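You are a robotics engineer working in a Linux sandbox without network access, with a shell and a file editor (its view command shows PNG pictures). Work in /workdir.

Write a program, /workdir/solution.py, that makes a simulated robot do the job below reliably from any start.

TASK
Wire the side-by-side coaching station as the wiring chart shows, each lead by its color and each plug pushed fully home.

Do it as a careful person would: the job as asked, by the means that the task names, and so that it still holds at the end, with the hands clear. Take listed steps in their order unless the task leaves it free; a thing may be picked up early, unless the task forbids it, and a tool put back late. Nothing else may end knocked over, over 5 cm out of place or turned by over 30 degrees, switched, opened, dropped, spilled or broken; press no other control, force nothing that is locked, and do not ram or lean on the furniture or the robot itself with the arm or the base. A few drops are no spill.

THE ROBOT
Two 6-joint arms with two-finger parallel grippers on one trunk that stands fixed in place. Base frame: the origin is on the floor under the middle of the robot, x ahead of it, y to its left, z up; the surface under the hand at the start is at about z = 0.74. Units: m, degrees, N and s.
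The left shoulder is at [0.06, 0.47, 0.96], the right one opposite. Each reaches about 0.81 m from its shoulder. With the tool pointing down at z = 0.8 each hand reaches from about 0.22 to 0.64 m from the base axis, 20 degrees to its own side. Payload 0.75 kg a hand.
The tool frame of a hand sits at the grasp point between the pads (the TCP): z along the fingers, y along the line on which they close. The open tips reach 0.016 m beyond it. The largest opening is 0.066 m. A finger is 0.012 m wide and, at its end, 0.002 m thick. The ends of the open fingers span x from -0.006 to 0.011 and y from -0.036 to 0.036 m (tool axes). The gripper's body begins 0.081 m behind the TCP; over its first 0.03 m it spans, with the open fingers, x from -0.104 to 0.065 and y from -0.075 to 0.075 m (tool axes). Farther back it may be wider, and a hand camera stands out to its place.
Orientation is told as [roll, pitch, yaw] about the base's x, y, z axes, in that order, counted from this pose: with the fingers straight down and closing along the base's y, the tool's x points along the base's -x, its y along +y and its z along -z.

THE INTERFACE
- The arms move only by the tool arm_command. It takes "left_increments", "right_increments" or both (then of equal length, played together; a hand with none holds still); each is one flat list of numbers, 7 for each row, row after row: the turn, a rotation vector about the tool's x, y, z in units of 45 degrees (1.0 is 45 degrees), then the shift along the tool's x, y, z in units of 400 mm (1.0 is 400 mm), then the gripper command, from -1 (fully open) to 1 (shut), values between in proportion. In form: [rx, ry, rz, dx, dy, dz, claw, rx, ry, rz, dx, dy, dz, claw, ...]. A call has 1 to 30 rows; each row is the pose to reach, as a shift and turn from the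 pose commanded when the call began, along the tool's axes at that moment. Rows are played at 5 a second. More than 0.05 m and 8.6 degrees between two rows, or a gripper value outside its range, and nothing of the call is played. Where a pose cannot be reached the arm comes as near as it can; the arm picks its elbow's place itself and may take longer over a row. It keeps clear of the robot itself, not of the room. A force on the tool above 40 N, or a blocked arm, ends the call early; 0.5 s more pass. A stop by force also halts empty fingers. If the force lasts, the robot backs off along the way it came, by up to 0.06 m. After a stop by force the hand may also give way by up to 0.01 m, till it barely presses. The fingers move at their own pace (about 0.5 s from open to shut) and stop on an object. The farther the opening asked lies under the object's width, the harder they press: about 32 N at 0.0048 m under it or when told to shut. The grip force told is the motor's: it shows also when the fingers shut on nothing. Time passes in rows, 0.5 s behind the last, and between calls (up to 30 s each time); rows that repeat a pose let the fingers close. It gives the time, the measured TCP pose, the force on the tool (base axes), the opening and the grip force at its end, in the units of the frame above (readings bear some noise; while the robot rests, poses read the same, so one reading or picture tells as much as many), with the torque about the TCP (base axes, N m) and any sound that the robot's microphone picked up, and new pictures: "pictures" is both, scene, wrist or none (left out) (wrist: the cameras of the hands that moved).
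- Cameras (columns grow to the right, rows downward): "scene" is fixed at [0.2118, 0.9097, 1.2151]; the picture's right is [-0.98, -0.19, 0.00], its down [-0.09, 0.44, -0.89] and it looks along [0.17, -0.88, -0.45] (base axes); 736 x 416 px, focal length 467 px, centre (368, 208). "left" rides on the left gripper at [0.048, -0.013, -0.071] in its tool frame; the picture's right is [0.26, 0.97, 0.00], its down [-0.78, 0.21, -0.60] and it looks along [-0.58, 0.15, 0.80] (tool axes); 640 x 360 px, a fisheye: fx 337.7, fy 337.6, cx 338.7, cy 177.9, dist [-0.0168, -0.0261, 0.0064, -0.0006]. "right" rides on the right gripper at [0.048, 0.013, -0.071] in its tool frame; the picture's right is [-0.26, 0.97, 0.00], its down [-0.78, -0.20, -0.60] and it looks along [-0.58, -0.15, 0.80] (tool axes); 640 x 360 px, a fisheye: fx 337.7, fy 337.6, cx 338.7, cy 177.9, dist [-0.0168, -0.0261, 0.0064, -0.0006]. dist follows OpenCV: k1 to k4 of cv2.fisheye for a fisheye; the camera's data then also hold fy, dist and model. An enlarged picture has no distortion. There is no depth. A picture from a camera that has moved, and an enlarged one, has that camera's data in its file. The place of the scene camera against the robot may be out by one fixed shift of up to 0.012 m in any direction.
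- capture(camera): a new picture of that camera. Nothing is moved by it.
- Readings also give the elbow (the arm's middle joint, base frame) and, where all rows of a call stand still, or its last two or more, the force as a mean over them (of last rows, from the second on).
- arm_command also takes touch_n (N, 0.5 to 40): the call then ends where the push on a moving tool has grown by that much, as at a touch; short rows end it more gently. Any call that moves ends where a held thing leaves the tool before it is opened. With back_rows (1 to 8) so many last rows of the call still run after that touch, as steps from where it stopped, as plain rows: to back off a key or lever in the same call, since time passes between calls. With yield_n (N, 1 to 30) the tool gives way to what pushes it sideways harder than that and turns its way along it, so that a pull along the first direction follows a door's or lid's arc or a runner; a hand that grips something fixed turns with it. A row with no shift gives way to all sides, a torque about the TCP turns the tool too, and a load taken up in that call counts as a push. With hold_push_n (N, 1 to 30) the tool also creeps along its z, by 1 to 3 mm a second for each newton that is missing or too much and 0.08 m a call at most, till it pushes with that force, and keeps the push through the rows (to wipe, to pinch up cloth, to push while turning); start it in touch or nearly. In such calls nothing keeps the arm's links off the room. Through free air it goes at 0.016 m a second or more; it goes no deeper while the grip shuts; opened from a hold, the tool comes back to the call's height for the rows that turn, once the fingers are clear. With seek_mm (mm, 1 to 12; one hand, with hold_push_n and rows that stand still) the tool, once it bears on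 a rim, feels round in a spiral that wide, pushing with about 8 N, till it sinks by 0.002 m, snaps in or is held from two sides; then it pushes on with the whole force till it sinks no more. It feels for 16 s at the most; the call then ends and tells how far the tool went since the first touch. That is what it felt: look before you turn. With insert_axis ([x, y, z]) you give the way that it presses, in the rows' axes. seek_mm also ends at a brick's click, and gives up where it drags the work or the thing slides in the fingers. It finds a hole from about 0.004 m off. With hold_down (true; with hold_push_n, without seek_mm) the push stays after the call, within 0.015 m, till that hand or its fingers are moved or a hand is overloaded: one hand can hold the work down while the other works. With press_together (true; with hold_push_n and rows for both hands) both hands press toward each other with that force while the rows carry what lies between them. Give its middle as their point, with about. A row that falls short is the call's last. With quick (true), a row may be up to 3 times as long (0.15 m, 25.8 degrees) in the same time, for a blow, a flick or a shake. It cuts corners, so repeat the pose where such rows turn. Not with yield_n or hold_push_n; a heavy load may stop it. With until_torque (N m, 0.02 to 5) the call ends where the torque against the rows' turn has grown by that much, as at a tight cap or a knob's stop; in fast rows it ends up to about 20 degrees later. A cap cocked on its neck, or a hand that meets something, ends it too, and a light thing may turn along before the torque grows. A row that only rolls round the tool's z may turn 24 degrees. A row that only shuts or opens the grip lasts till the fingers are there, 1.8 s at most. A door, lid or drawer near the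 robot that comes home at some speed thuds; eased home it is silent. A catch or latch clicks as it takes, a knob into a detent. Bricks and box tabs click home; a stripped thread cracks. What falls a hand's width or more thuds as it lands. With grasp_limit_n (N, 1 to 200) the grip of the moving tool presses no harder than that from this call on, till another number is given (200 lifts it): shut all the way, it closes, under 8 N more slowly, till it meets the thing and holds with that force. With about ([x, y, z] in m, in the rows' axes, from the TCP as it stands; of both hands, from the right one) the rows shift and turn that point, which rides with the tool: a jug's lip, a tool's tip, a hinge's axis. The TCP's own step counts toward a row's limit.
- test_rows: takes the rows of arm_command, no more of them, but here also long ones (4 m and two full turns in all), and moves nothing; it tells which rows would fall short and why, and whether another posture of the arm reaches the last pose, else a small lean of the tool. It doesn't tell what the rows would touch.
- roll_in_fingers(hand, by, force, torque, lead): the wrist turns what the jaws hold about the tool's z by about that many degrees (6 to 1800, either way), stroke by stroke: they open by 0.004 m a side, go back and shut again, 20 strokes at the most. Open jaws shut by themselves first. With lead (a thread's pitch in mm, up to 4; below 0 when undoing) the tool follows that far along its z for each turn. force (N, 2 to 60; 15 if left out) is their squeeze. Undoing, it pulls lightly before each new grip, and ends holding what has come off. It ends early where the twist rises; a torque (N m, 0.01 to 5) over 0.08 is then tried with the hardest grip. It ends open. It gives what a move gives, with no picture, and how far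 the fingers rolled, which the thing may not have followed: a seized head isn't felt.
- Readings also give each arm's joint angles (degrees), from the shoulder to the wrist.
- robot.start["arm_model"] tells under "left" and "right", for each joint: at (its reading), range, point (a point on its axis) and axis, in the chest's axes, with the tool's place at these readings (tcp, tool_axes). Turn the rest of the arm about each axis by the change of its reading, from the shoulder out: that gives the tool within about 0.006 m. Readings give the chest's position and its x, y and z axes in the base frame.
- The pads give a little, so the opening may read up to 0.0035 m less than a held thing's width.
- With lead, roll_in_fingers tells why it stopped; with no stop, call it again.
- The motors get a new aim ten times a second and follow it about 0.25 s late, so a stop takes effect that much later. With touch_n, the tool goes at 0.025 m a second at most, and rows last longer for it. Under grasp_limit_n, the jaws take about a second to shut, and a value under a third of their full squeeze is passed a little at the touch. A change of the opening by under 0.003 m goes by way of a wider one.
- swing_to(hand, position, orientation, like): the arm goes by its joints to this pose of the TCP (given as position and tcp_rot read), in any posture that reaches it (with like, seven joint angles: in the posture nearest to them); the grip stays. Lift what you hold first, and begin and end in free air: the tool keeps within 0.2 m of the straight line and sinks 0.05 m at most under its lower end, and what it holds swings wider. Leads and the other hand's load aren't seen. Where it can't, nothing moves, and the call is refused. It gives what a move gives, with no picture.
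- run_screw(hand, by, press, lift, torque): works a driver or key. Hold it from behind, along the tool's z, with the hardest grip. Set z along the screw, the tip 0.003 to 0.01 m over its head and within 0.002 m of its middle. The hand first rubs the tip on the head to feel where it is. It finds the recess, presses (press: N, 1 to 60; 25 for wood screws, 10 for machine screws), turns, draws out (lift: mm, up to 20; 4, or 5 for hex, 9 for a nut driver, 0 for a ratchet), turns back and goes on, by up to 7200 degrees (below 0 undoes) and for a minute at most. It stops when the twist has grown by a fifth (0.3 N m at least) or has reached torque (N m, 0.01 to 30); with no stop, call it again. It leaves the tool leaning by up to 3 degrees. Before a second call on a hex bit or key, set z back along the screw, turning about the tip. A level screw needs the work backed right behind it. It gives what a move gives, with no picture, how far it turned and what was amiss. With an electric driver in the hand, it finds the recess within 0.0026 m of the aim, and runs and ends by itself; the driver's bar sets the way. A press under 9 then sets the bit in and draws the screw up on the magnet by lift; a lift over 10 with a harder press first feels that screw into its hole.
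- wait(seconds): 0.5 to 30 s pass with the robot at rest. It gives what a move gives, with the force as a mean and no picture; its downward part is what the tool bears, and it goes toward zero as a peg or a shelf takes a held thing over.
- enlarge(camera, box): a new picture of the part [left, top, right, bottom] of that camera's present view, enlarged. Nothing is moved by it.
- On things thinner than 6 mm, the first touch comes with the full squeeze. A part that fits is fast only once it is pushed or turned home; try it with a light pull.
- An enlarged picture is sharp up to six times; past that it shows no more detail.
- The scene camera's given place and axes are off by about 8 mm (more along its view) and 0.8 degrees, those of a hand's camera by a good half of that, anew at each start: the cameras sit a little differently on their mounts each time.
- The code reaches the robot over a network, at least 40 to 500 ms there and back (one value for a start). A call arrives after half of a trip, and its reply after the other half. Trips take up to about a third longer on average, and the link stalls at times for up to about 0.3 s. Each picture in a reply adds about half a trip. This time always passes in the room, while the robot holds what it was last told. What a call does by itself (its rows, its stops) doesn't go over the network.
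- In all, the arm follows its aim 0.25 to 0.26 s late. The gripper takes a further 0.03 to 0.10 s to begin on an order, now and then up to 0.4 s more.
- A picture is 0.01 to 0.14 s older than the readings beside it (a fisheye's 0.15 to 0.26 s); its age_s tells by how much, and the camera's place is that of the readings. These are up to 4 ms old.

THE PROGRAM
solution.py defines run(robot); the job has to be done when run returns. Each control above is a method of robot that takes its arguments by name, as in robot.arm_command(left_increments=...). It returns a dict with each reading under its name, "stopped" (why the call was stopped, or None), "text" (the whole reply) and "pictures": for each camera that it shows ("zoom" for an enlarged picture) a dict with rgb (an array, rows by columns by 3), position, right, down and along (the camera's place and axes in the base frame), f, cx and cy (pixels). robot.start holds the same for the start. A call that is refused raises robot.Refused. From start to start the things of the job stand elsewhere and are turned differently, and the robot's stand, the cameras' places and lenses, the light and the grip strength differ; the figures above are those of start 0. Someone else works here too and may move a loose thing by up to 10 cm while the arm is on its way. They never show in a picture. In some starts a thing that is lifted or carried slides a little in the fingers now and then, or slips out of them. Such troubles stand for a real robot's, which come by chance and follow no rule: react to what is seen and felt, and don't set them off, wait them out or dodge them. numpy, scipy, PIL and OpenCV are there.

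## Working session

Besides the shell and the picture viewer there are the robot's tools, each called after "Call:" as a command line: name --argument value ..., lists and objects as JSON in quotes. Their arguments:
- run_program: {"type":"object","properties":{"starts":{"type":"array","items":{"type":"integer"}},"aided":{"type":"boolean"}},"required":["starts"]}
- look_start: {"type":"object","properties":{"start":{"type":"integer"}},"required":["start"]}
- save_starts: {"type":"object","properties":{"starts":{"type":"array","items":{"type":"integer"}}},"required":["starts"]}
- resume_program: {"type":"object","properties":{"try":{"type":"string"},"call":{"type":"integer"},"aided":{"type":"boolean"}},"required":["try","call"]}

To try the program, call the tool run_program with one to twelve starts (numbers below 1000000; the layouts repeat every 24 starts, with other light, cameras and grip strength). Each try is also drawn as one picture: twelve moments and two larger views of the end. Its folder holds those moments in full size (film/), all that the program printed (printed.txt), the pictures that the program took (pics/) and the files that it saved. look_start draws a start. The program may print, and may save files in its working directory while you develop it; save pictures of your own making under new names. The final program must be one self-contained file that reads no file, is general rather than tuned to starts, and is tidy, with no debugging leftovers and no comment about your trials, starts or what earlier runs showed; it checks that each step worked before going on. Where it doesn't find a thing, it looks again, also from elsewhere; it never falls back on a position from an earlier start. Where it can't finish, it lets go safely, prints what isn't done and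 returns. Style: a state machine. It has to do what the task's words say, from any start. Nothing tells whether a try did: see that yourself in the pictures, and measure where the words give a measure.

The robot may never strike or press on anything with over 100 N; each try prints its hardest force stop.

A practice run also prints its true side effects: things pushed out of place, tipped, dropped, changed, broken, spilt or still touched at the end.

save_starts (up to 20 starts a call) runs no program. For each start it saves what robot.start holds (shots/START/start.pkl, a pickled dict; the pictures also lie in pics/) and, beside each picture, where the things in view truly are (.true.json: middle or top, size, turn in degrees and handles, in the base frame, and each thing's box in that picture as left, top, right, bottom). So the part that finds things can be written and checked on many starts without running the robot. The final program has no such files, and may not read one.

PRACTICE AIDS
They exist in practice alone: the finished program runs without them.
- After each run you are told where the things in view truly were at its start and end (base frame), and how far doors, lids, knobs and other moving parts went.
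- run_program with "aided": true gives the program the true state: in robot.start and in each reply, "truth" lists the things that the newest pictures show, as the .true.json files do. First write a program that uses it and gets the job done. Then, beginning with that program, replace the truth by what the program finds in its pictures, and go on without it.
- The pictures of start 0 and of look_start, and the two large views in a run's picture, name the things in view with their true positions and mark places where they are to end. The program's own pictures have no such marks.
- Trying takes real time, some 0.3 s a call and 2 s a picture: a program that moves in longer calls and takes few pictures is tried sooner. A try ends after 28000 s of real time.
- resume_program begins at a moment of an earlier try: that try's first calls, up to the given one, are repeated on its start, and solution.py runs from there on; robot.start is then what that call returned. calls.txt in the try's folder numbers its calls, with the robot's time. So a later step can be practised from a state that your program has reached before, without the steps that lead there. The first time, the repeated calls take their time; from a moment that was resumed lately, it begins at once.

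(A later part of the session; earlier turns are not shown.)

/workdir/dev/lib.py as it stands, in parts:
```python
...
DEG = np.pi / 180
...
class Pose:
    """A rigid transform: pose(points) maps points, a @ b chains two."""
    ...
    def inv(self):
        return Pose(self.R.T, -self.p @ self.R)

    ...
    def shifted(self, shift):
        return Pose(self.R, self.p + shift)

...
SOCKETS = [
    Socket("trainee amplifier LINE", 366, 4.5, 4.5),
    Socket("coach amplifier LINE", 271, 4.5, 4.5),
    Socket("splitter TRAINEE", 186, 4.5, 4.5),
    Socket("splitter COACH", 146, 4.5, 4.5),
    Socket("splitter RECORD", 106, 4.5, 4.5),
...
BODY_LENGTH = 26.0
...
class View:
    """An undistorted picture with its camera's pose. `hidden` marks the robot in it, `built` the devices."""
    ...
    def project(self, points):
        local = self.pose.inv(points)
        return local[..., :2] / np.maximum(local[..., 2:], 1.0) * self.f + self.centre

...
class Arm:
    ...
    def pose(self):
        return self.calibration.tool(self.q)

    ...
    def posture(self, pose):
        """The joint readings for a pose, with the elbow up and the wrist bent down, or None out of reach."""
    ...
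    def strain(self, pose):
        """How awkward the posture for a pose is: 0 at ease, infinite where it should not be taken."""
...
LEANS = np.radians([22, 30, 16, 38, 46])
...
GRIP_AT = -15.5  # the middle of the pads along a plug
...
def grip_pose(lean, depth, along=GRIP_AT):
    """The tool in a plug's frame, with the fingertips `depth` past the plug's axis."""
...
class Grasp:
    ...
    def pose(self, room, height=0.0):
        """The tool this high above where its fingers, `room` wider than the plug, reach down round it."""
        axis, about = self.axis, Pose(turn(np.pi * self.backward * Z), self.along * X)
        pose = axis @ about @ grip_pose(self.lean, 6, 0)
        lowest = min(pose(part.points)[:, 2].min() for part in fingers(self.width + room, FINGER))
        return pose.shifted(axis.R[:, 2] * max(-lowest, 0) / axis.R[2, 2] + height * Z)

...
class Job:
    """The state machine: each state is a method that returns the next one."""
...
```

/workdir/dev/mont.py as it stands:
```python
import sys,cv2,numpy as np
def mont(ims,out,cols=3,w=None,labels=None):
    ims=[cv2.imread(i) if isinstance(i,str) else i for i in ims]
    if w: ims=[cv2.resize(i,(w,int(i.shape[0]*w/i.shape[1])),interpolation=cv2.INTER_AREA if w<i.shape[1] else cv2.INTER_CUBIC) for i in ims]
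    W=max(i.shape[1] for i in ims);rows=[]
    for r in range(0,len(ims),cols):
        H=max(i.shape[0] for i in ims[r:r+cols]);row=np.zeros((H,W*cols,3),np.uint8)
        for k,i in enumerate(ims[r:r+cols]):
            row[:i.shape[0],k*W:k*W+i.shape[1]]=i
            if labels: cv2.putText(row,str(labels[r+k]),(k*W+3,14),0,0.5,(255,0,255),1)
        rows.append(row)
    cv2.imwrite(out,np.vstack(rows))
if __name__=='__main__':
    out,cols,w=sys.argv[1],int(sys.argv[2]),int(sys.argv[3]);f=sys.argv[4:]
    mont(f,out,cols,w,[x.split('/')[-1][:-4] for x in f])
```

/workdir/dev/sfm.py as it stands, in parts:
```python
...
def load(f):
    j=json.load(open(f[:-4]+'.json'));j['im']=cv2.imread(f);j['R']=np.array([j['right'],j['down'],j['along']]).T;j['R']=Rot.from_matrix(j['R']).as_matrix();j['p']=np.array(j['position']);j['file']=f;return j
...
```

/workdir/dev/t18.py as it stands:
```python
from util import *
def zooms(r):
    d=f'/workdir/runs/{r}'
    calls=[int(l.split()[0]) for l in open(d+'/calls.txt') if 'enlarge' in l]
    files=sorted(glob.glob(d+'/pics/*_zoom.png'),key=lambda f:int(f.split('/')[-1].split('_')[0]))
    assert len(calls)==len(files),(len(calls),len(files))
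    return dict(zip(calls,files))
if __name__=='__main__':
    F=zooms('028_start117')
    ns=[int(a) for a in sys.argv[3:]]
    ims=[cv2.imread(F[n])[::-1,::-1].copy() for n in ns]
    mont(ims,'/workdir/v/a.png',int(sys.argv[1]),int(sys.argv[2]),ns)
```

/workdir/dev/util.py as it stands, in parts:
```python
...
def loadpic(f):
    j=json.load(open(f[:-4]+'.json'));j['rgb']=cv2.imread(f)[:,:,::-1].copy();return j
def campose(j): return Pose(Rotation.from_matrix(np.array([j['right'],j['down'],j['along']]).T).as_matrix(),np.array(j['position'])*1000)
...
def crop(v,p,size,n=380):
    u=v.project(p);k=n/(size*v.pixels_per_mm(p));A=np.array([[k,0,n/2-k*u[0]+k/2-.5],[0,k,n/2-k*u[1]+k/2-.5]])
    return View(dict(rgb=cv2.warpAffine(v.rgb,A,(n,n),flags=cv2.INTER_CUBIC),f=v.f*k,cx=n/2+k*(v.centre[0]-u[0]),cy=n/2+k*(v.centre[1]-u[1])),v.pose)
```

Call:
run_program --starts '[128,129,130,131,132,133,134,135,136,137,138,141]'

```text
start 128: the program ran to its end; ended at 593 s after 301 calls; force stops 0; side effects: none; picture: runs/030_start128/film.png
truly, at the start (base frame, m): green lead middle [0.26, 0.237, 0.743]; green plug middle [0.296, 0.367, 0.746], turned -25.0 degrees; green plug middle [0.339, 0.346, 0.746], turned -25.0 degrees; black lead middle [0.273, -0.243, 0.743]; black plug middle [0.254, -0.109, 0.746], turned -2.0 degrees; black plug middle [0.302, -0.111, 0.746], turned -2.0 degrees; white lead middle [0.244, -0.495, 0.742]; white plug middle [0.255, -0.362, 0.745], turned -15.0 degrees; white plug middle [0.301, -0.375, 0.745], turned -15.0 degrees; yellow lead middle [0.448, 0.206, 0.743]; yellow plug middle [0.423, 0.337, 0.746], turned 4.0 degrees; yellow plug middle [0.471, 0.341, 0.746], turned 4.0 degrees; red lead middle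 [0.339, -0.146, 0.743]; red plug middle [0.344, -0.008, 0.746], turned -20.0 degrees; red plug middle [0.389, -0.025, 0.746], turned -20.0 degrees; blue lead middle [0.339, -0.404, 0.743]
truly, at the end (base frame, m): green lead middle [0.343, 0.163, 0.753]; green plug middle [0.469, 0.255, 0.768], turned -90.0 degrees; green plug middle [0.469, 0.075, 0.768], turned -90.0 degrees; black lead middle [0.338, -0.094, 0.753]; black plug middle [0.468, -0.045, 0.768], turned -90.0 degrees; black plug middle [0.468, -0.135, 0.768], turned -90.0 degrees; white lead middle [0.338, -0.38, 0.751]; white plug middle [0.466, -0.341, 0.768], turned -90.0 degrees; white plug middle [0.466, -0.415, 0.768], turned -90.0 degrees; yellow lead middle [0.339, 0.1, 0.752]; yellow plug middle [0.469, 0.16, 0.768], turned -90.0 degrees; yellow plug middle [0.469, 0.035, 0.768], turned -90.0 degrees; red lead middle [0.365, -0.166, 0.75]; red plug middle [0.469, -0.005, 0.768], turned -90.0 degrees; red plug middle [0.469, -0.299, 0.768], turned -90.0 degrees; blue lead middle [0.362, -0.349, 0.756]
All plugs are home.

start 129: the program ran to its end; ended at 628 s after 317 calls; force stops 0; side effects: none; picture: runs/030_start129/film.png
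truly, at the start (base frame, m): green lead middle [0.361, 0.229, 0.745]; green plug middle [0.294, 0.334, 0.746], turned 14.0 degrees; green plug middle [0.338, 0.371, 0.746], turned 14.0 degrees; black lead middle [0.33, -0.128, 0.743]; black plug middle [0.31, 0.003, 0.746], turned 3.0 degrees; black plug middle [0.358, 0.005, 0.746], turned 3.0 degrees; white lead middle [0.364, -0.359, 0.742]; white plug middle [0.367, -0.227, 0.745], turned -12.0 degrees; white plug middle [0.414, -0.236, 0.745], turned -12.0 degrees; yellow lead middle [0.381, 0.269, 0.743]; yellow plug middle [0.389, 0.404, 0.746], turned -12.0 degrees; yellow plug middle [0.435, 0.391, 0.746], turned -9.0 degrees; red lead middle [0.415, 0.003, 0.743]; red plug middle [0.44, 0.136, 0.746], turned -21.0 degrees; red plug middle [0.485, 0.119, 0.746], turned -21.0 degrees; blue lead middle [0.483, -0.26, 0.743]
truly, at the end (base frame, m): green lead middle [0.397, 0.296, 0.751]; green plug middle [0.519, 0.405, 0.768], turned -89.0 degrees; green plug middle [0.519, 0.225, 0.768], turned -90.0 degrees; black lead middle [0.389, 0.047, 0.753]; black plug middle [0.519, 0.105, 0.768], turned -90.0 degrees; black plug middle [0.518, 0.015, 0.768], turned -90.0 degrees; white lead middle [0.388, -0.231, 0.751]; white plug middle [0.516, -0.191, 0.768], turned -90.0 degrees; white plug middle [0.517, -0.265, 0.768], turned -90.0 degrees; yellow lead middle [0.39, 0.256, 0.753]; yellow plug middle [0.519, 0.31, 0.768], turned -90.0 degrees; yellow plug middle [0.519, 0.185, 0.768], turned -90.0 degrees; red lead middle [0.411, -0.005, 0.759]; red plug middle [0.519, 0.145, 0.768], turned 89.0 degrees; red plug middle [0.519, -0.149, 0.768], turned -91.0 degrees; blue lead middle [0.402, -0.18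, 0.754]
yellow lead: the plug is not held by its sides
All plugs are home.

start 130: the program ran to its end; ended at 644 s after 310 calls; force stops 0; side effects: none; picture: runs/030_start130/film.png
truly, at the start (base frame, m): green lead middle [0.393, 0.238, 0.746]; green plug middle [0.321, 0.344, 0.746], turned -143.0 degrees; green plug middle [0.371, 0.371, 0.746], turned -170.0 degrees; black lead middle [0.363, -0.04, 0.745]; black plug middle [0.332, 0.09, 0.746], turned 4.0 degrees; black plug middle [0.38, 0.093, 0.746], turned 4.0 degrees; white lead middle [0.393, -0.276, 0.743]; white plug middle [0.336, -0.157, 0.745], turned 15.0 degrees; white plug middle [0.382, -0.144, 0.745], turned 15.0 degrees; yellow lead middle [0.444, 0.267, 0.743]; yellow plug middle [0.445, 0.402, 0.746], turned -12.0 degrees; yellow plug middle [0.49, 0.394, 0.746], turned -6.0 degrees; red lead middle [0.41, -0.09, 0.743]; red plug middle [0.459, 0.036, 0.746], turned -32.0 degrees; red plug middle [0.5, 0.011, 0.746], turned -32.0 degrees; blue lead middle [0.515, -0.34, 0.743]
truly, at the end (base frame, m): green lead middle [0.458, 0.304, 0.758]; green plug middle [0.569, 0.405, 0.768], turned 90.0 degrees; green plug middle [0.569, 0.225, 0.768], turned 90.0 degrees; black lead middle [0.442, 0.037, 0.756]; black plug middle [0.568, 0.104, 0.768], turned -88.0 degrees; black plug middle [0.568, 0.015, 0.769], turned -91.0 degrees; white lead middle [0.438, -0.238, 0.755]; white plug middle [0.566, -0.191, 0.768], turned -90.0 degrees; white plug middle [0.566, -0.265, 0.768], turned -90.0 degrees; yellow lead middle [0.447, 0.279, 0.752]; yellow plug middle [0.569, 0.31, 0.768], turned -90.0 degrees; red lead middle [0.461, -0.003, 0.754];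 red plug middle [0.569, 0.145, 0.768], turned -90.0 degrees; red plug middle [0.569, -0.149, 0.768], turned -91.0 degrees; blue lead middle [0.454, -0.183, 0.753]; blue plug middle [0.568, -0.055, 0.768], turned -90.0 degrees
All plugs are home.

start 131: the program ran to its end; ended at 595 s after 332 calls; force stops 1, the hardest at 40 N; side effects: none; picture: runs/030_start131/film.png
truly, at the start (base frame, m): green lead middle [0.347, 0.085, 0.744]; green plug middle [0.317, 0.217, 0.746], turned 3.0 degrees; green plug middle [0.365, 0.218, 0.746], turned 4.0 degrees; black lead middle [0.288, -0.097, 0.743]; black plug middle [0.239, 0.028, 0.746], turned 11.0 degrees; black plug middle [0.286, 0.038, 0.746], turned 11.0 degrees; white lead middle [0.264, -0.378, 0.742]; white plug middle [0.239, -0.248, 0.745], turned 1.0 degrees; white plug middle [0.287, -0.248, 0.745], turned 1.0 degrees; yellow lead middle [0.366, 0.18, 0.743]; yellow plug middle [0.321, 0.306, 0.746], turned 9.0 degrees; yellow plug middle [0.368, 0.315, 0.746], turned 10.0 degrees; red lead middle [0.381, -0.201, 0.743]; red plug middle [0.372, -0.09, 0.746], turned 25.0 degrees; red plug middle [0.415, -0.07, 0.746], turned 25.0 degrees; blue lead middle [0.358, -0.426, 0.743]
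truly, at the end (base frame, m): green lead middle [0.348, 0.203, 0.756]; green plug middle [0.469, 0.305, 0.768], turned -90.0 degrees; green plug middle [0.469, 0.125, 0.768], turned -91.0 degrees; black lead middle [0.338, -0.043, 0.753]; black plug middle [0.468, 0.005, 0.768], turned -91.0 degrees; black plug middle [0.468, -0.085, 0.768], turned -90.0 degrees; white lead middle [0.337, -0.334, 0.753]; white plug middle [0.466, -0.291, 0.768], turned -90.0 degrees; white plug middle [0.466, -0.365, 0.768], turned -90.0 degrees; yellow lead middle [0.355, 0.163, 0.758]; yellow plug middle [0.469, 0.21, 0.768], turned -90.0 degrees; yellow plug middle [0.469, 0.085, 0.768], turned -90.0 degrees; red lead middle [0.368, -0.094, 0.754]; red plug middle [0.469, 0.045, 0.768], turned -90.0 degrees; red plug middle [0.469, -0.249, 0.768], turned -90.0 degrees; blue lead middle [0.353, -0.279, 0.751]
green lead: it is not where it was seen
black lead: it is not where it was seen
black lead: a finger came down on something
All plugs are home.

start 132: the program ran to its end; ended at 669 s after 344 calls; force stops 0; side effects: none; picture: runs/030_start132/film.png
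truly, at the start (base frame, m): green lead middle [0.407, 0.171, 0.743]; green plug middle [0.376, 0.302, 0.746], turned 3.0 degrees; green plug middle [0.423, 0.305, 0.746], turned 3.0 degrees; black lead middle [0.262, -0.122, 0.742]; black plug middle [0.286, 0.011, 0.746], turned -21.0 degrees; black plug middle [0.331, -0.006, 0.746], turned -21.0 degrees; white lead middle [0.305, -0.397, 0.742]; white plug middle [0.312, -0.265, 0.745], turned -13.0 degrees; white plug middle [0.359, -0.276, 0.745], turned -13.0 degrees; yellow lead middle [0.407, 0.288, 0.743]; yellow plug middle [0.402, 0.426, 0.746], turned -34.0 degrees; yellow plug middle [0.442, 0.399, 0.746], turned -34.0 degrees; red lead middle [0.461, -0.113, 0.743]; red plug middle [0.392, 0.003, 0.746], turned 21.0 degrees; red plug middle [0.437, 0.02, 0.746], turned 21.0 degrees; blue lead middle [0.424, -0.378, 0.743]
truly, at the end (base frame, m): green lead middle [0.393, 0.263, 0.753]; green plug middle [0.519, 0.355, 0.768], turned -90.0 degrees; green plug middle [0.519, 0.175, 0.768], turned -90.0 degrees; black lead middle [0.388, 0.007, 0.753]; black plug middle [0.518, 0.055, 0.768], turned -91.0 degrees; black plug middle [0.518, -0.035, 0.768], turned -90.0 degrees; white lead middle [0.388, -0.288, 0.752]; white plug middle [0.516, -0.241, 0.768], turned -90.0 degrees; white plug middle [0.516, -0.315, 0.768], turned -90.0 degrees; yellow lead middle [0.4, 0.159, 0.752]; yellow plug middle [0.519, 0.26, 0.768], turned -90.0 degrees; yellow plug middle [0.519, 0.135, 0.768], turned -90.0 degrees; red lead middle [0.458, -0.055, 0.764]; red plug middle [0.519, 0.095, 0.768], turned -90.0 degrees; red plug middle [0.519, -0.199, 0.768], turned -90.0 degrees; blue lead middle [0.402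, -0.232, 0.754]
white lead: the plug is not held by its sides
All plugs are home.

start 133: the program ran to its end; ended at 768 s after 344 calls; force stops 0; side effects: none; picture: runs/030_start133/film.png
truly, at the start (base frame, m): green lead middle [0.367, 0.258, 0.743]; green plug middle [0.362, 0.39, 0.746], turned -8.0 degrees; green plug middle [0.409, 0.383, 0.746], turned -8.0 degrees; black lead middle [0.427, -0.261, 0.743]; black plug middle [0.375, -0.135, 0.747], turned 9.0 degrees; black plug middle [0.424, -0.128, 0.746], turned 14.0 degrees; white lead middle [0.304, -0.449, 0.742]; white plug middle [0.264, -0.322, 0.745], turned 7.0 degrees; white plug middle [0.312, -0.316, 0.745], turned 7.0 degrees; yellow lead middle [0.29, 0.041, 0.743]; yellow plug middle [0.28, 0.175, 0.746], turned -6.0 degrees; yellow plug middle [0.328, 0.17, 0.746], turned -6.0 degrees; red lead middle [0.36, -0.179, 0.743]; red plug middle [0.356, -0.044, 0.746], turned -7.0 degrees; red plug middle [0.403, -0.052, 0.746], turned -5.0 degrees; blue lead middle [0.438, -0.461, 0.743]
truly, at the end (base frame, m): green lead middle [0.344, 0.166, 0.751]; green plug middle [0.469, 0.255, 0.768], turned -90.0 degrees; green plug middle [0.469, 0.075, 0.768], turned -90.0 degrees; black lead middle [0.348, -0.125, 0.751]; black plug middle [0.468, -0.045, 0.768], turned -90.0 degrees; black plug middle [0.469, -0.135, 0.768], turned -90.0 degrees; white lead middle [0.338, -0.386, 0.753]; white plug middle [0.467, -0.341, 0.768], turned -90.0 degrees; white plug middle [0.467, -0.415, 0.768], turned -90.0 degrees; yellow lead middle [0.422, 0.05, 0.756]; yellow plug middle [0.469, 0.16, 0.768], turned -89.0 degrees; yellow plug middle [0.469, 0.035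, 0.768], turned -90.0 degrees; red lead middle [0.368, -0.148, 0.756]; red plug middle [0.469, -0.005, 0.768], turned -89.0 degrees; red plug middle [0.469, -0.299, 0.768], turned -90.0 degrees; blue lead middle [0.352, -0.326, 0.754]
yellow lead: it is not where it was seen
yellow lead: a finger came down on something
All plugs are home.

start 134: the program ran to its end; ended at 591 s after 319 calls; force stops 0; side effects: none; picture: runs/030_start134/film.png
truly, at the start (base frame, m): green lead middle [0.31, 0.301, 0.743]; green plug middle [0.293, 0.435, 0.746], turned -3.0 degrees; green plug middle [0.341, 0.432, 0.746], turned -3.0 degrees; black lead middle [0.295, -0.124, 0.743]; black plug middle [0.277, 0.01, 0.746], turned -2.0 degrees; black plug middle [0.325, 0.008, 0.746], turned -2.0 degrees; white lead middle [0.303, -0.382, 0.742]; white plug middle [0.287, -0.25, 0.745], turned -4.0 degrees; white plug middle [0.335, -0.253, 0.745], turned -4.0 degrees; yellow lead middle [0.441, 0.165, 0.743]; yellow plug middle [0.417, 0.271, 0.746], turned 34.0 degrees; yellow plug middle [0.457, 0.298, 0.746], turned 34.0 degrees; red lead middle [0.433, -0.068, 0.743]; red plug middle [0.397, 0.045, 0.746], turned 28.0 degrees; red plug middle [0.439, 0.068, 0.746], turned 28.0 degrees; blue lead middle [0.445, -0.316, 0.743]
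truly, at the end (base frame, m): green lead middle [0.445, 0.236, 0.759]; green plug middle [0.519, 0.355, 0.768], turned -90.0 degrees; green plug middle [0.519, 0.175, 0.768], turned -90.0 degrees; black lead middle [0.388, 0.017, 0.753]; black plug middle [0.519, 0.055, 0.768], turned -90.0 degrees; black plug middle [0.518, -0.035, 0.768], turned -90.0 degrees; white lead middle [0.388, -0.27, 0.753]; white plug middle [0.517, -0.241, 0.768], turned -90.0 degrees; white plug middle [0.517, -0.315, 0.768], turned -90.0 degrees; yellow lead middle [0.397, 0.22, 0.753]; yellow plug middle [0.519, 0.26, 0.768], turned -90.0 degrees; yellow plug middle [0.519, 0.135, 0.768], turned -90.0 degrees; red lead middle [0.411, -0.047, 0.754]; red plug middle [0.519, 0.095, 0.768], turned -90.0 degrees; red plug middle [0.519, -0.199, 0.768], turned -90.0 degrees; blue lead middle [0.402, -0.232, 0.753]
black lead: it does not lie as it seemed to
white lead: it is not where it was seen
All plugs are home.

start 135: the program ran to its end; ended at 542 s after 295 calls; force stops 0; side effects: none; picture: runs/030_start135/film.png
truly, at the start (base frame, m): green lead middle [0.319, 0.135, 0.743]; green plug middle [0.286, 0.246, 0.746], turned -1.0 degrees; green plug middle [0.334, 0.245, 0.746], turned -1.0 degrees; black lead middle [0.325, -0.087, 0.743]; black plug middle [0.277, 0.039, 0.746], turned 10.0 degrees; black plug middle [0.325, 0.048, 0.746], turned 10.0 degrees; white lead middle [0.27, -0.358, 0.754]; white plug middle [0.26, -0.227, 0.748], turned -18.0 degrees; white plug middle [0.325, -0.238, 0.748], turned -109.0 degrees; yellow lead middle [0.439, 0.129, 0.743]; yellow plug middle [0.409, 0.257, 0.746], turned 2.0 degrees; yellow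 plug middle [0.457, 0.259, 0.746], turned 2.0 degrees; red lead middle [0.416, -0.105, 0.743]; red plug middle [0.423, 0.03, 0.746], turned -13.0 degrees; red plug middle [0.47, 0.019, 0.746], turned -13.0 degrees; blue lead middle [0.323, -0.361, 0.745]
truly, at the end (base frame, m): green lead middle [0.405, 0.256, 0.752]; green plug middle [0.519, 0.355, 0.768], turned -90.0 degrees; green plug middle [0.519, 0.175, 0.768], turned -90.0 degrees; black lead middle [0.388, 0.006, 0.753]; black plug middle [0.518, 0.055, 0.768], turned -90.0 degrees; black plug middle [0.518, -0.035, 0.768], turned -90.0 degrees; white lead middle [0.389, -0.291, 0.752]; white plug middle [0.517, -0.241, 0.768], turned -90.0 degrees; white plug middle [0.517, -0.315, 0.768], turned -90.0 degrees; yellow lead middle [0.417, 0.144, 0.752]; yellow plug middle [0.519, 0.26, 0.768], turned -90.0 degrees; yellow plug middle [0.519, 0.135, 0.768], turned -90.0 degrees; red lead middle [0.411, -0.052, 0.751]; red plug middle [0.519, 0.095, 0.768], turned -89.0 degrees; red plug middle [0.519, -0.199, 0.768], turned -90.0 degrees; blue lead middle [0.458, -0.262, 0.762]
red lead: it does not lie as it seemed to
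All plugs are home.

start 136: the program ran to its end; ended at 593 s after 318 calls; force stops 0; side effects: none; picture: runs/030_start136/film.png
truly, at the start (base frame, m): green lead middle [0.336, 0.252, 0.743]; green plug middle [0.244, 0.352, 0.746], turned 33.0 degrees; green plug middle [0.285, 0.377, 0.746], turned 33.0 degrees; black lead middle [0.302, -0.144, 0.743]; black plug middle [0.273, -0.012, 0.746], turned 2.0 degrees; black plug middle [0.321, -0.01, 0.746], turned 2.0 degrees; white lead middle [0.409, -0.506, 0.742]; white plug middle [0.376, -0.378, 0.745], turned 4.0 degrees; white plug middle [0.424, -0.374, 0.745], turned 4.0 degrees; yellow lead middle [0.397, 0.178, 0.744]; yellow plug middle [0.379, 0.31, 0.746], turned 0.0 degrees; yellow plug middle [0.426, 0.311, 0.746], turned -3.0 degrees; red lead middle [0.443, -0.173, 0.76]; red plug middle [0.386, -0.083, 0.746], turned 36.0 degrees; red plug middle [0.426, -0.054, 0.746], turned 36.0 degrees; blue lead middle [0.416, -0.369, 0.746]
truly, at the end (base frame, m): green lead middle [0.346, 0.211, 0.751]; green plug middle [0.469, 0.305, 0.768], turned -90.0 degrees; green plug middle [0.469, 0.125, 0.768], turned -90.0 degrees; black lead middle [0.338, -0.043, 0.754]; black plug middle [0.468, 0.005, 0.769], turned -89.0 degrees; black plug middle [0.468, -0.085, 0.768], turned -90.0 degrees; white lead middle [0.338, -0.33, 0.751]; white plug middle [0.466, -0.291, 0.768], turned -90.0 degrees; white plug middle [0.466, -0.365, 0.768], turned -90.0 degrees; yellow lead middle [0.34, 0.141, 0.751]; yellow plug middle [0.469, 0.21, 0.768], turned -90.0 degrees; yellow plug middle [0.469, 0.085, 0.768], turned -90.0 degrees; red lead middle [0.4, -0.107,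 0.758]; red plug middle [0.469, 0.044, 0.768], turned -89.0 degrees; red plug middle [0.469, -0.249, 0.768], turned -90.0 degrees; blue lead middle [0.351, -0.28, 0.755]
blue lead: it does not lie as it seemed to
All plugs are home.

start 137: the program ran to its end; ended at 812 s after 431 calls; force stops 1, the hardest at 40 N; side effects: none; picture: runs/030_start137/film.png
truly, at the start (base frame, m): green lead middle [0.438, 0.203, 0.743]; green plug middle [0.346, 0.302, 0.746], turned 33.0 degrees; green plug middle [0.386, 0.328, 0.746], turned 33.0 degrees; black lead middle [0.36, -0.059, 0.758]; black plug middle [0.371, 0.008, 0.746], turned 7.0 degrees; black plug middle [0.419, 0.013, 0.746], turned 7.0 degrees; white lead middle [0.324, -0.256, 0.742]; white plug middle [0.336, -0.124, 0.745], turned -16.0 degrees; white plug middle [0.382, -0.137, 0.745], turned -16.0 degrees; yellow lead middle [0.511, 0.383, 0.743]; yellow plug middle [0.559, 0.504, 0.746], turned -24.0 degrees; red lead middle [0.449, -0.061, 0.743]; red plug middle [0.484, 0.071, 0.746], turned -30.0 degrees; red plug middle [0.526, 0.047, 0.746], turned -30.0 degrees; blue lead middle [0.459, -0.348, 0.743]; blue plug middle [0.484, -0.216, 0.746], turned -21.0 degrees
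truly, at the end (base frame, m): green lead middle [0.457, 0.31, 0.752]; green plug middle [0.569, 0.225, 0.768], turned -90.0 degrees; green plug middle [0.569, 0.405, 0.768], turned -90.0 degrees; black lead middle [0.478, 0.086, 0.76]; black plug middle [0.569, 0.104, 0.768], turned -90.0 degrees; black plug middle [0.567, 0.014, 0.768], turned -87.0 degrees; white lead middle [0.459, -0.273, 0.754]; white plug middle [0.566, -0.191, 0.768], turned -90.0 degrees; white plug middle [0.566, -0.265, 0.768], turned -90.0 degrees; yellow lead middle [0.458, 0.266, 0.755]; yellow plug middle [0.569, 0.185, 0.768], turned -90.0 degrees; red lead middle [0.464, -0.007, 0.755]; red plug middle [0.569, 0.145, 0.768], turned -89.0 degrees; red plug middle [0.569, -0.149, 0.768], turned -90.0 degrees; blue lead middle [0.453, -0.179, 0.75]; blue plug middle [0.568, -0.055, 0.768], turned -89.0 degrees
black lead: the plug does not go in as it is held
black lead: it is not where it was seen
green lead: a finger came down on something
black lead: the plug is not fully home
black lead: a step was cut short (out of reach)
black lead: the plug is not fully home
black lead: a step was cut short (out of reach)
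black lead: the plug is not fully home
black lead: a step was cut short (out of reach)
All plugs are home.

start 138: the program ran to its end; ended at 662 s after 356 calls; force stops 0; side effects: none; picture: runs/030_start138/film.png
truly, at the start (base frame, m): green lead middle [0.329, 0.341, 0.743]; green plug middle [0.364, 0.471, 0.746], turned -25.0 degrees; green plug middle [0.407, 0.451, 0.746], turned -25.0 degrees; black lead middle [0.361, -0.051, 0.743]; black plug middle [0.294, 0.066, 0.746], turned 20.0 degrees; black plug middle [0.339, 0.082, 0.746], turned 20.0 degrees; white lead middle [0.292, -0.379, 0.742]; white plug middle [0.309, -0.248, 0.745], turned -18.0 degrees; white plug middle [0.355, -0.263, 0.745], turned -18.0 degrees; yellow lead middle [0.37, 0.215, 0.743]; yellow plug middle [0.411, 0.344, 0.746], turned -28.0 degrees; yellow plug middle [0.453, 0.321, 0.746], turned -28.0 degrees; red lead middle [0.469, -0.064, 0.743]; red plug middle [0.39, 0.045, 0.746], turned 25.0 degrees; red plug middle [0.433, 0.066, 0.746], turned 25.0 degrees; blue lead middle [0.453, -0.348, 0.743]
truly, at the end (base frame, m): green lead middle [0.393, 0.264, 0.753]; green plug middle [0.519, 0.355, 0.768], turned -90.0 degrees; green plug middle [0.519, 0.175, 0.768], turned -90.0 degrees; black lead middle [0.388, 0.007, 0.753]; black plug middle [0.519, 0.054, 0.768], turned -90.0 degrees; black plug middle [0.518, -0.035, 0.768], turned -90.0 degrees; white lead middle [0.392, -0.251, 0.754]; white plug middle [0.516, -0.241, 0.768], turned -90.0 degrees; white plug middle [0.516, -0.315, 0.768], turned -90.0 degrees; yellow lead middle [0.389, 0.195, 0.752]; yellow plug middle [0.519, 0.26, 0.768], turned -90.0 degrees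; yellow plug middle [0.519, 0.135, 0.768], turned -90.0 degrees; red lead middle [0.468, -0.05, 0.758]; red plug middle [0.519, 0.095, 0.768], turned -90.0 degrees; red plug middle [0.519, -0.199, 0.768], turned -90.0 degrees; blue lead middle [0.403, -0.231, 0.753]
white lead: a finger came down on something
white lead: the fingers shut on nothing
All plugs are home.

start 141: the program ran to its end; ended at 647 s after 363 calls; force stops 1, the hardest at 40 N; side effects: none; picture: runs/030_start141/film.png
truly, at the start (base frame, m): green lead middle [0.257, 0.301, 0.743]; green plug middle [0.184, 0.415, 0.746], turned 22.0 degrees; green plug middle [0.228, 0.433, 0.746], turned 22.0 degrees; black lead middle [0.32, -0.031, 0.743]; black plug middle [0.223, 0.062, 0.746], turned 36.0 degrees; black plug middle [0.262, 0.09, 0.746], turned 36.0 degrees; white lead middle [0.251, -0.332, 0.742]; white plug middle [0.206, -0.207, 0.745], turned 9.0 degrees; white plug middle [0.253, -0.199, 0.745], turned 10.0 degrees; yellow lead middle [0.397, 0.363, 0.743]; yellow plug middle [0.362, 0.492, 0.746], turned 8.0 degrees; yellow plug middle [0.409, 0.499, 0.746], turned 8.0 degrees; red lead middle [0.384, -0.05, 0.744]; red plug middle [0.337, 0.073, 0.746], turned 15.0 degrees; red plug middle [0.383, 0.086, 0.746], turned 15.0 degrees; blue lead middle [0.32, -0.304, 0.743]
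truly, at the end (base frame, m): green lead middle [0.299, 0.295, 0.767]; green plug middle [0.419, 0.405, 0.768], turned -95.0 degrees; green plug middle [0.419, 0.225, 0.768], turned -90.0 degrees; black lead middle [0.288, 0.053, 0.754]; black plug middle [0.418, 0.105, 0.768], turned -90.0 degrees; black plug middle [0.418, 0.014, 0.768], turned -88.0 degrees; white lead middle [0.292, -0.252, 0.751]; white plug middle [0.416, -0.191, 0.768], turned -90.0 degrees; white plug middle [0.417, -0.265, 0.768], turned -90.0 degrees; yellow lead middle [0.295, 0.261, 0.764]; yellow plug middle [0.419, 0.31, 0.768], turned -90.0 degrees; yellow plug middle [0.419, 0.185, 0.768], turned -90.0 degrees; red lead middle [0.367, -0.002, 0.761]; red plug middle [0.419, 0.145, 0.768], turned -89.0 degrees; red plug middle [0.419, -0.149, 0.768], turned -90.0 degrees; blue lead middle [0.303, -0.181, 0.752]
white lead: a plug cannot be gripped where it lies
white lead: it does not lie as it seemed to
white lead: a plug cannot be gripped where it lies
green lead: a plug cannot be gripped where it lies
All plugs are home.
```

```bash
cd /workdir/dev; cat > t23.py <<'E'
from t18 import *
lib.note=lambda *a:0
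# measure every plug's stand-out in the last inspection views of each final try
ORG={128:(469,255),129:(519,405),130:(569,405),131:(469,305),132:(519,355),133:(469,255),134:(519,355),135:(519,355),136:(469,305),137:(569,405),138:(519,355),141:(419,405)}
ims=[];N=[]
for s,(x,y) in ORG.items():
    F=zooms(f'030_start{s}');S=Pose(p=(x+13,y-366,740));best={}
    for n in list(F)[-16:]:
        pic=loadpic(F[n]);v=View(pic,S.inv@campose(pic))
        if not 600<v.f<1100: continue
        for k in (11,7):
            u=v.project(SOCKETS[k].centre-12*X);h,w=v.rgb.shape[:2]
            if 70<u[0]<w-70 and 70<u[1]<h-70 and v.pose.p[2]>120: best[k]=(n,v)
    for k in (11,7):
        if k in best:
            n,v=best[k];c=crop(v,SOCKETS[k].centre-10*X,95,310);ims.append((255*(c.rgb[::-1,::-1,::-1]/255)**.75).astype('u1'));N.append(f'{s} {SOCKETS[k].name}')
        else: ims.append(np.zeros((310,310,3),'u1'));N.append(f'{s} none')
mont(ims,'/workdir/v/a.png',6,310,N)
E
timeout 120 python t23.py
cat > t24.py <<'E'
from util import *
lib.note=lambda *a:0
class R: pass
for s,(x,y) in ((17,(582,39)),(4,(582,89)),(1,(582,-11)),(21,(432,39))):
    r=R();r.start=pickle.load(open(f'/workdir/shots/{s}/start.pkl','rb'));lib.find_station=lambda p:Pose(p=(x,y,740));J=Job(r)
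    for so in SOCKETS[:12]:
      for along in (GRIP_AT-2,-BODY_LENGTH-8):
        grips=[(arm,Pose(p=so.centre-1.2*X)@grip_pose(lean,6,along),lean) for arm,lean in product(J.arms,LEANS)]
        cost=lambda g:g[0].strain(g[1].shifted(10*X))+abs(g[2]-26*DEG)
        g=min(grips,key=cost)
        if cost(g)>.45: print(s,so.name,along,g[0].name,round(g[2]/DEG),round(cost(g),2),[g[0].posture(g[1].shifted(o)) is not None for o in ((-12,0,35),(-8,0,18),(0,0,0))],[[round(float(a.strain(p.shifted(d*X))),2) for a,p,l in grips] for d in (10,3)])
E
timeout 200 python t24.py
```

```text
17 console AUDIO -17.5 left 46 1.59 [True, True, True] [[inf, inf, inf, inf, 1.24, inf, inf, inf, inf, inf], [inf, inf, inf, inf, 0.85, inf, inf, inf, inf, inf]]
17 console AUDIO -34.0 left 46 0.84 [True, True, True] [[inf, inf, inf, 1.06, 0.49, inf, inf, inf, inf, inf], [inf, inf, inf, 0.66, 0.33, inf, inf, inf, inf, inf]]
4 console NET -17.5 left 22 inf [False, False, False] [[inf, inf, inf, inf, inf, inf, inf, inf, inf, inf], [inf, inf, inf, inf, inf, inf, inf, inf, inf, inf]]
4 console NET -34.0 right 46 1.39 [True, True, True] [[inf, inf, inf, inf, inf, inf, inf, inf, inf, 1.04], [inf, inf, inf, inf, 1.45, inf, inf, inf, 1.51, 0.72]]
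1 console AUDIO -17.5 right 46 0.64 [True, True, True] [[inf, inf, inf, inf, inf, inf, inf, inf, 0.65, 0.29], [inf, inf, inf, inf, inf, inf, 1.71, inf, 0.37, 0.21]]
21 trainee amplifier LINE -17.5 left 16 0.68 [True, True, True] [[inf, inf, 0.5, inf, inf, inf, inf, inf, inf, inf], [inf, inf, 0.55, inf, inf, inf, inf, inf, inf, inf]]
21 trainee amplifier LINE -34.0 left 16 0.79 [True, True, True] [[inf, inf, 0.61, inf, inf, inf, inf, inf, inf, inf], [inf, inf, 0.67, inf, inf, inf, inf, inf, inf, inf]]
```

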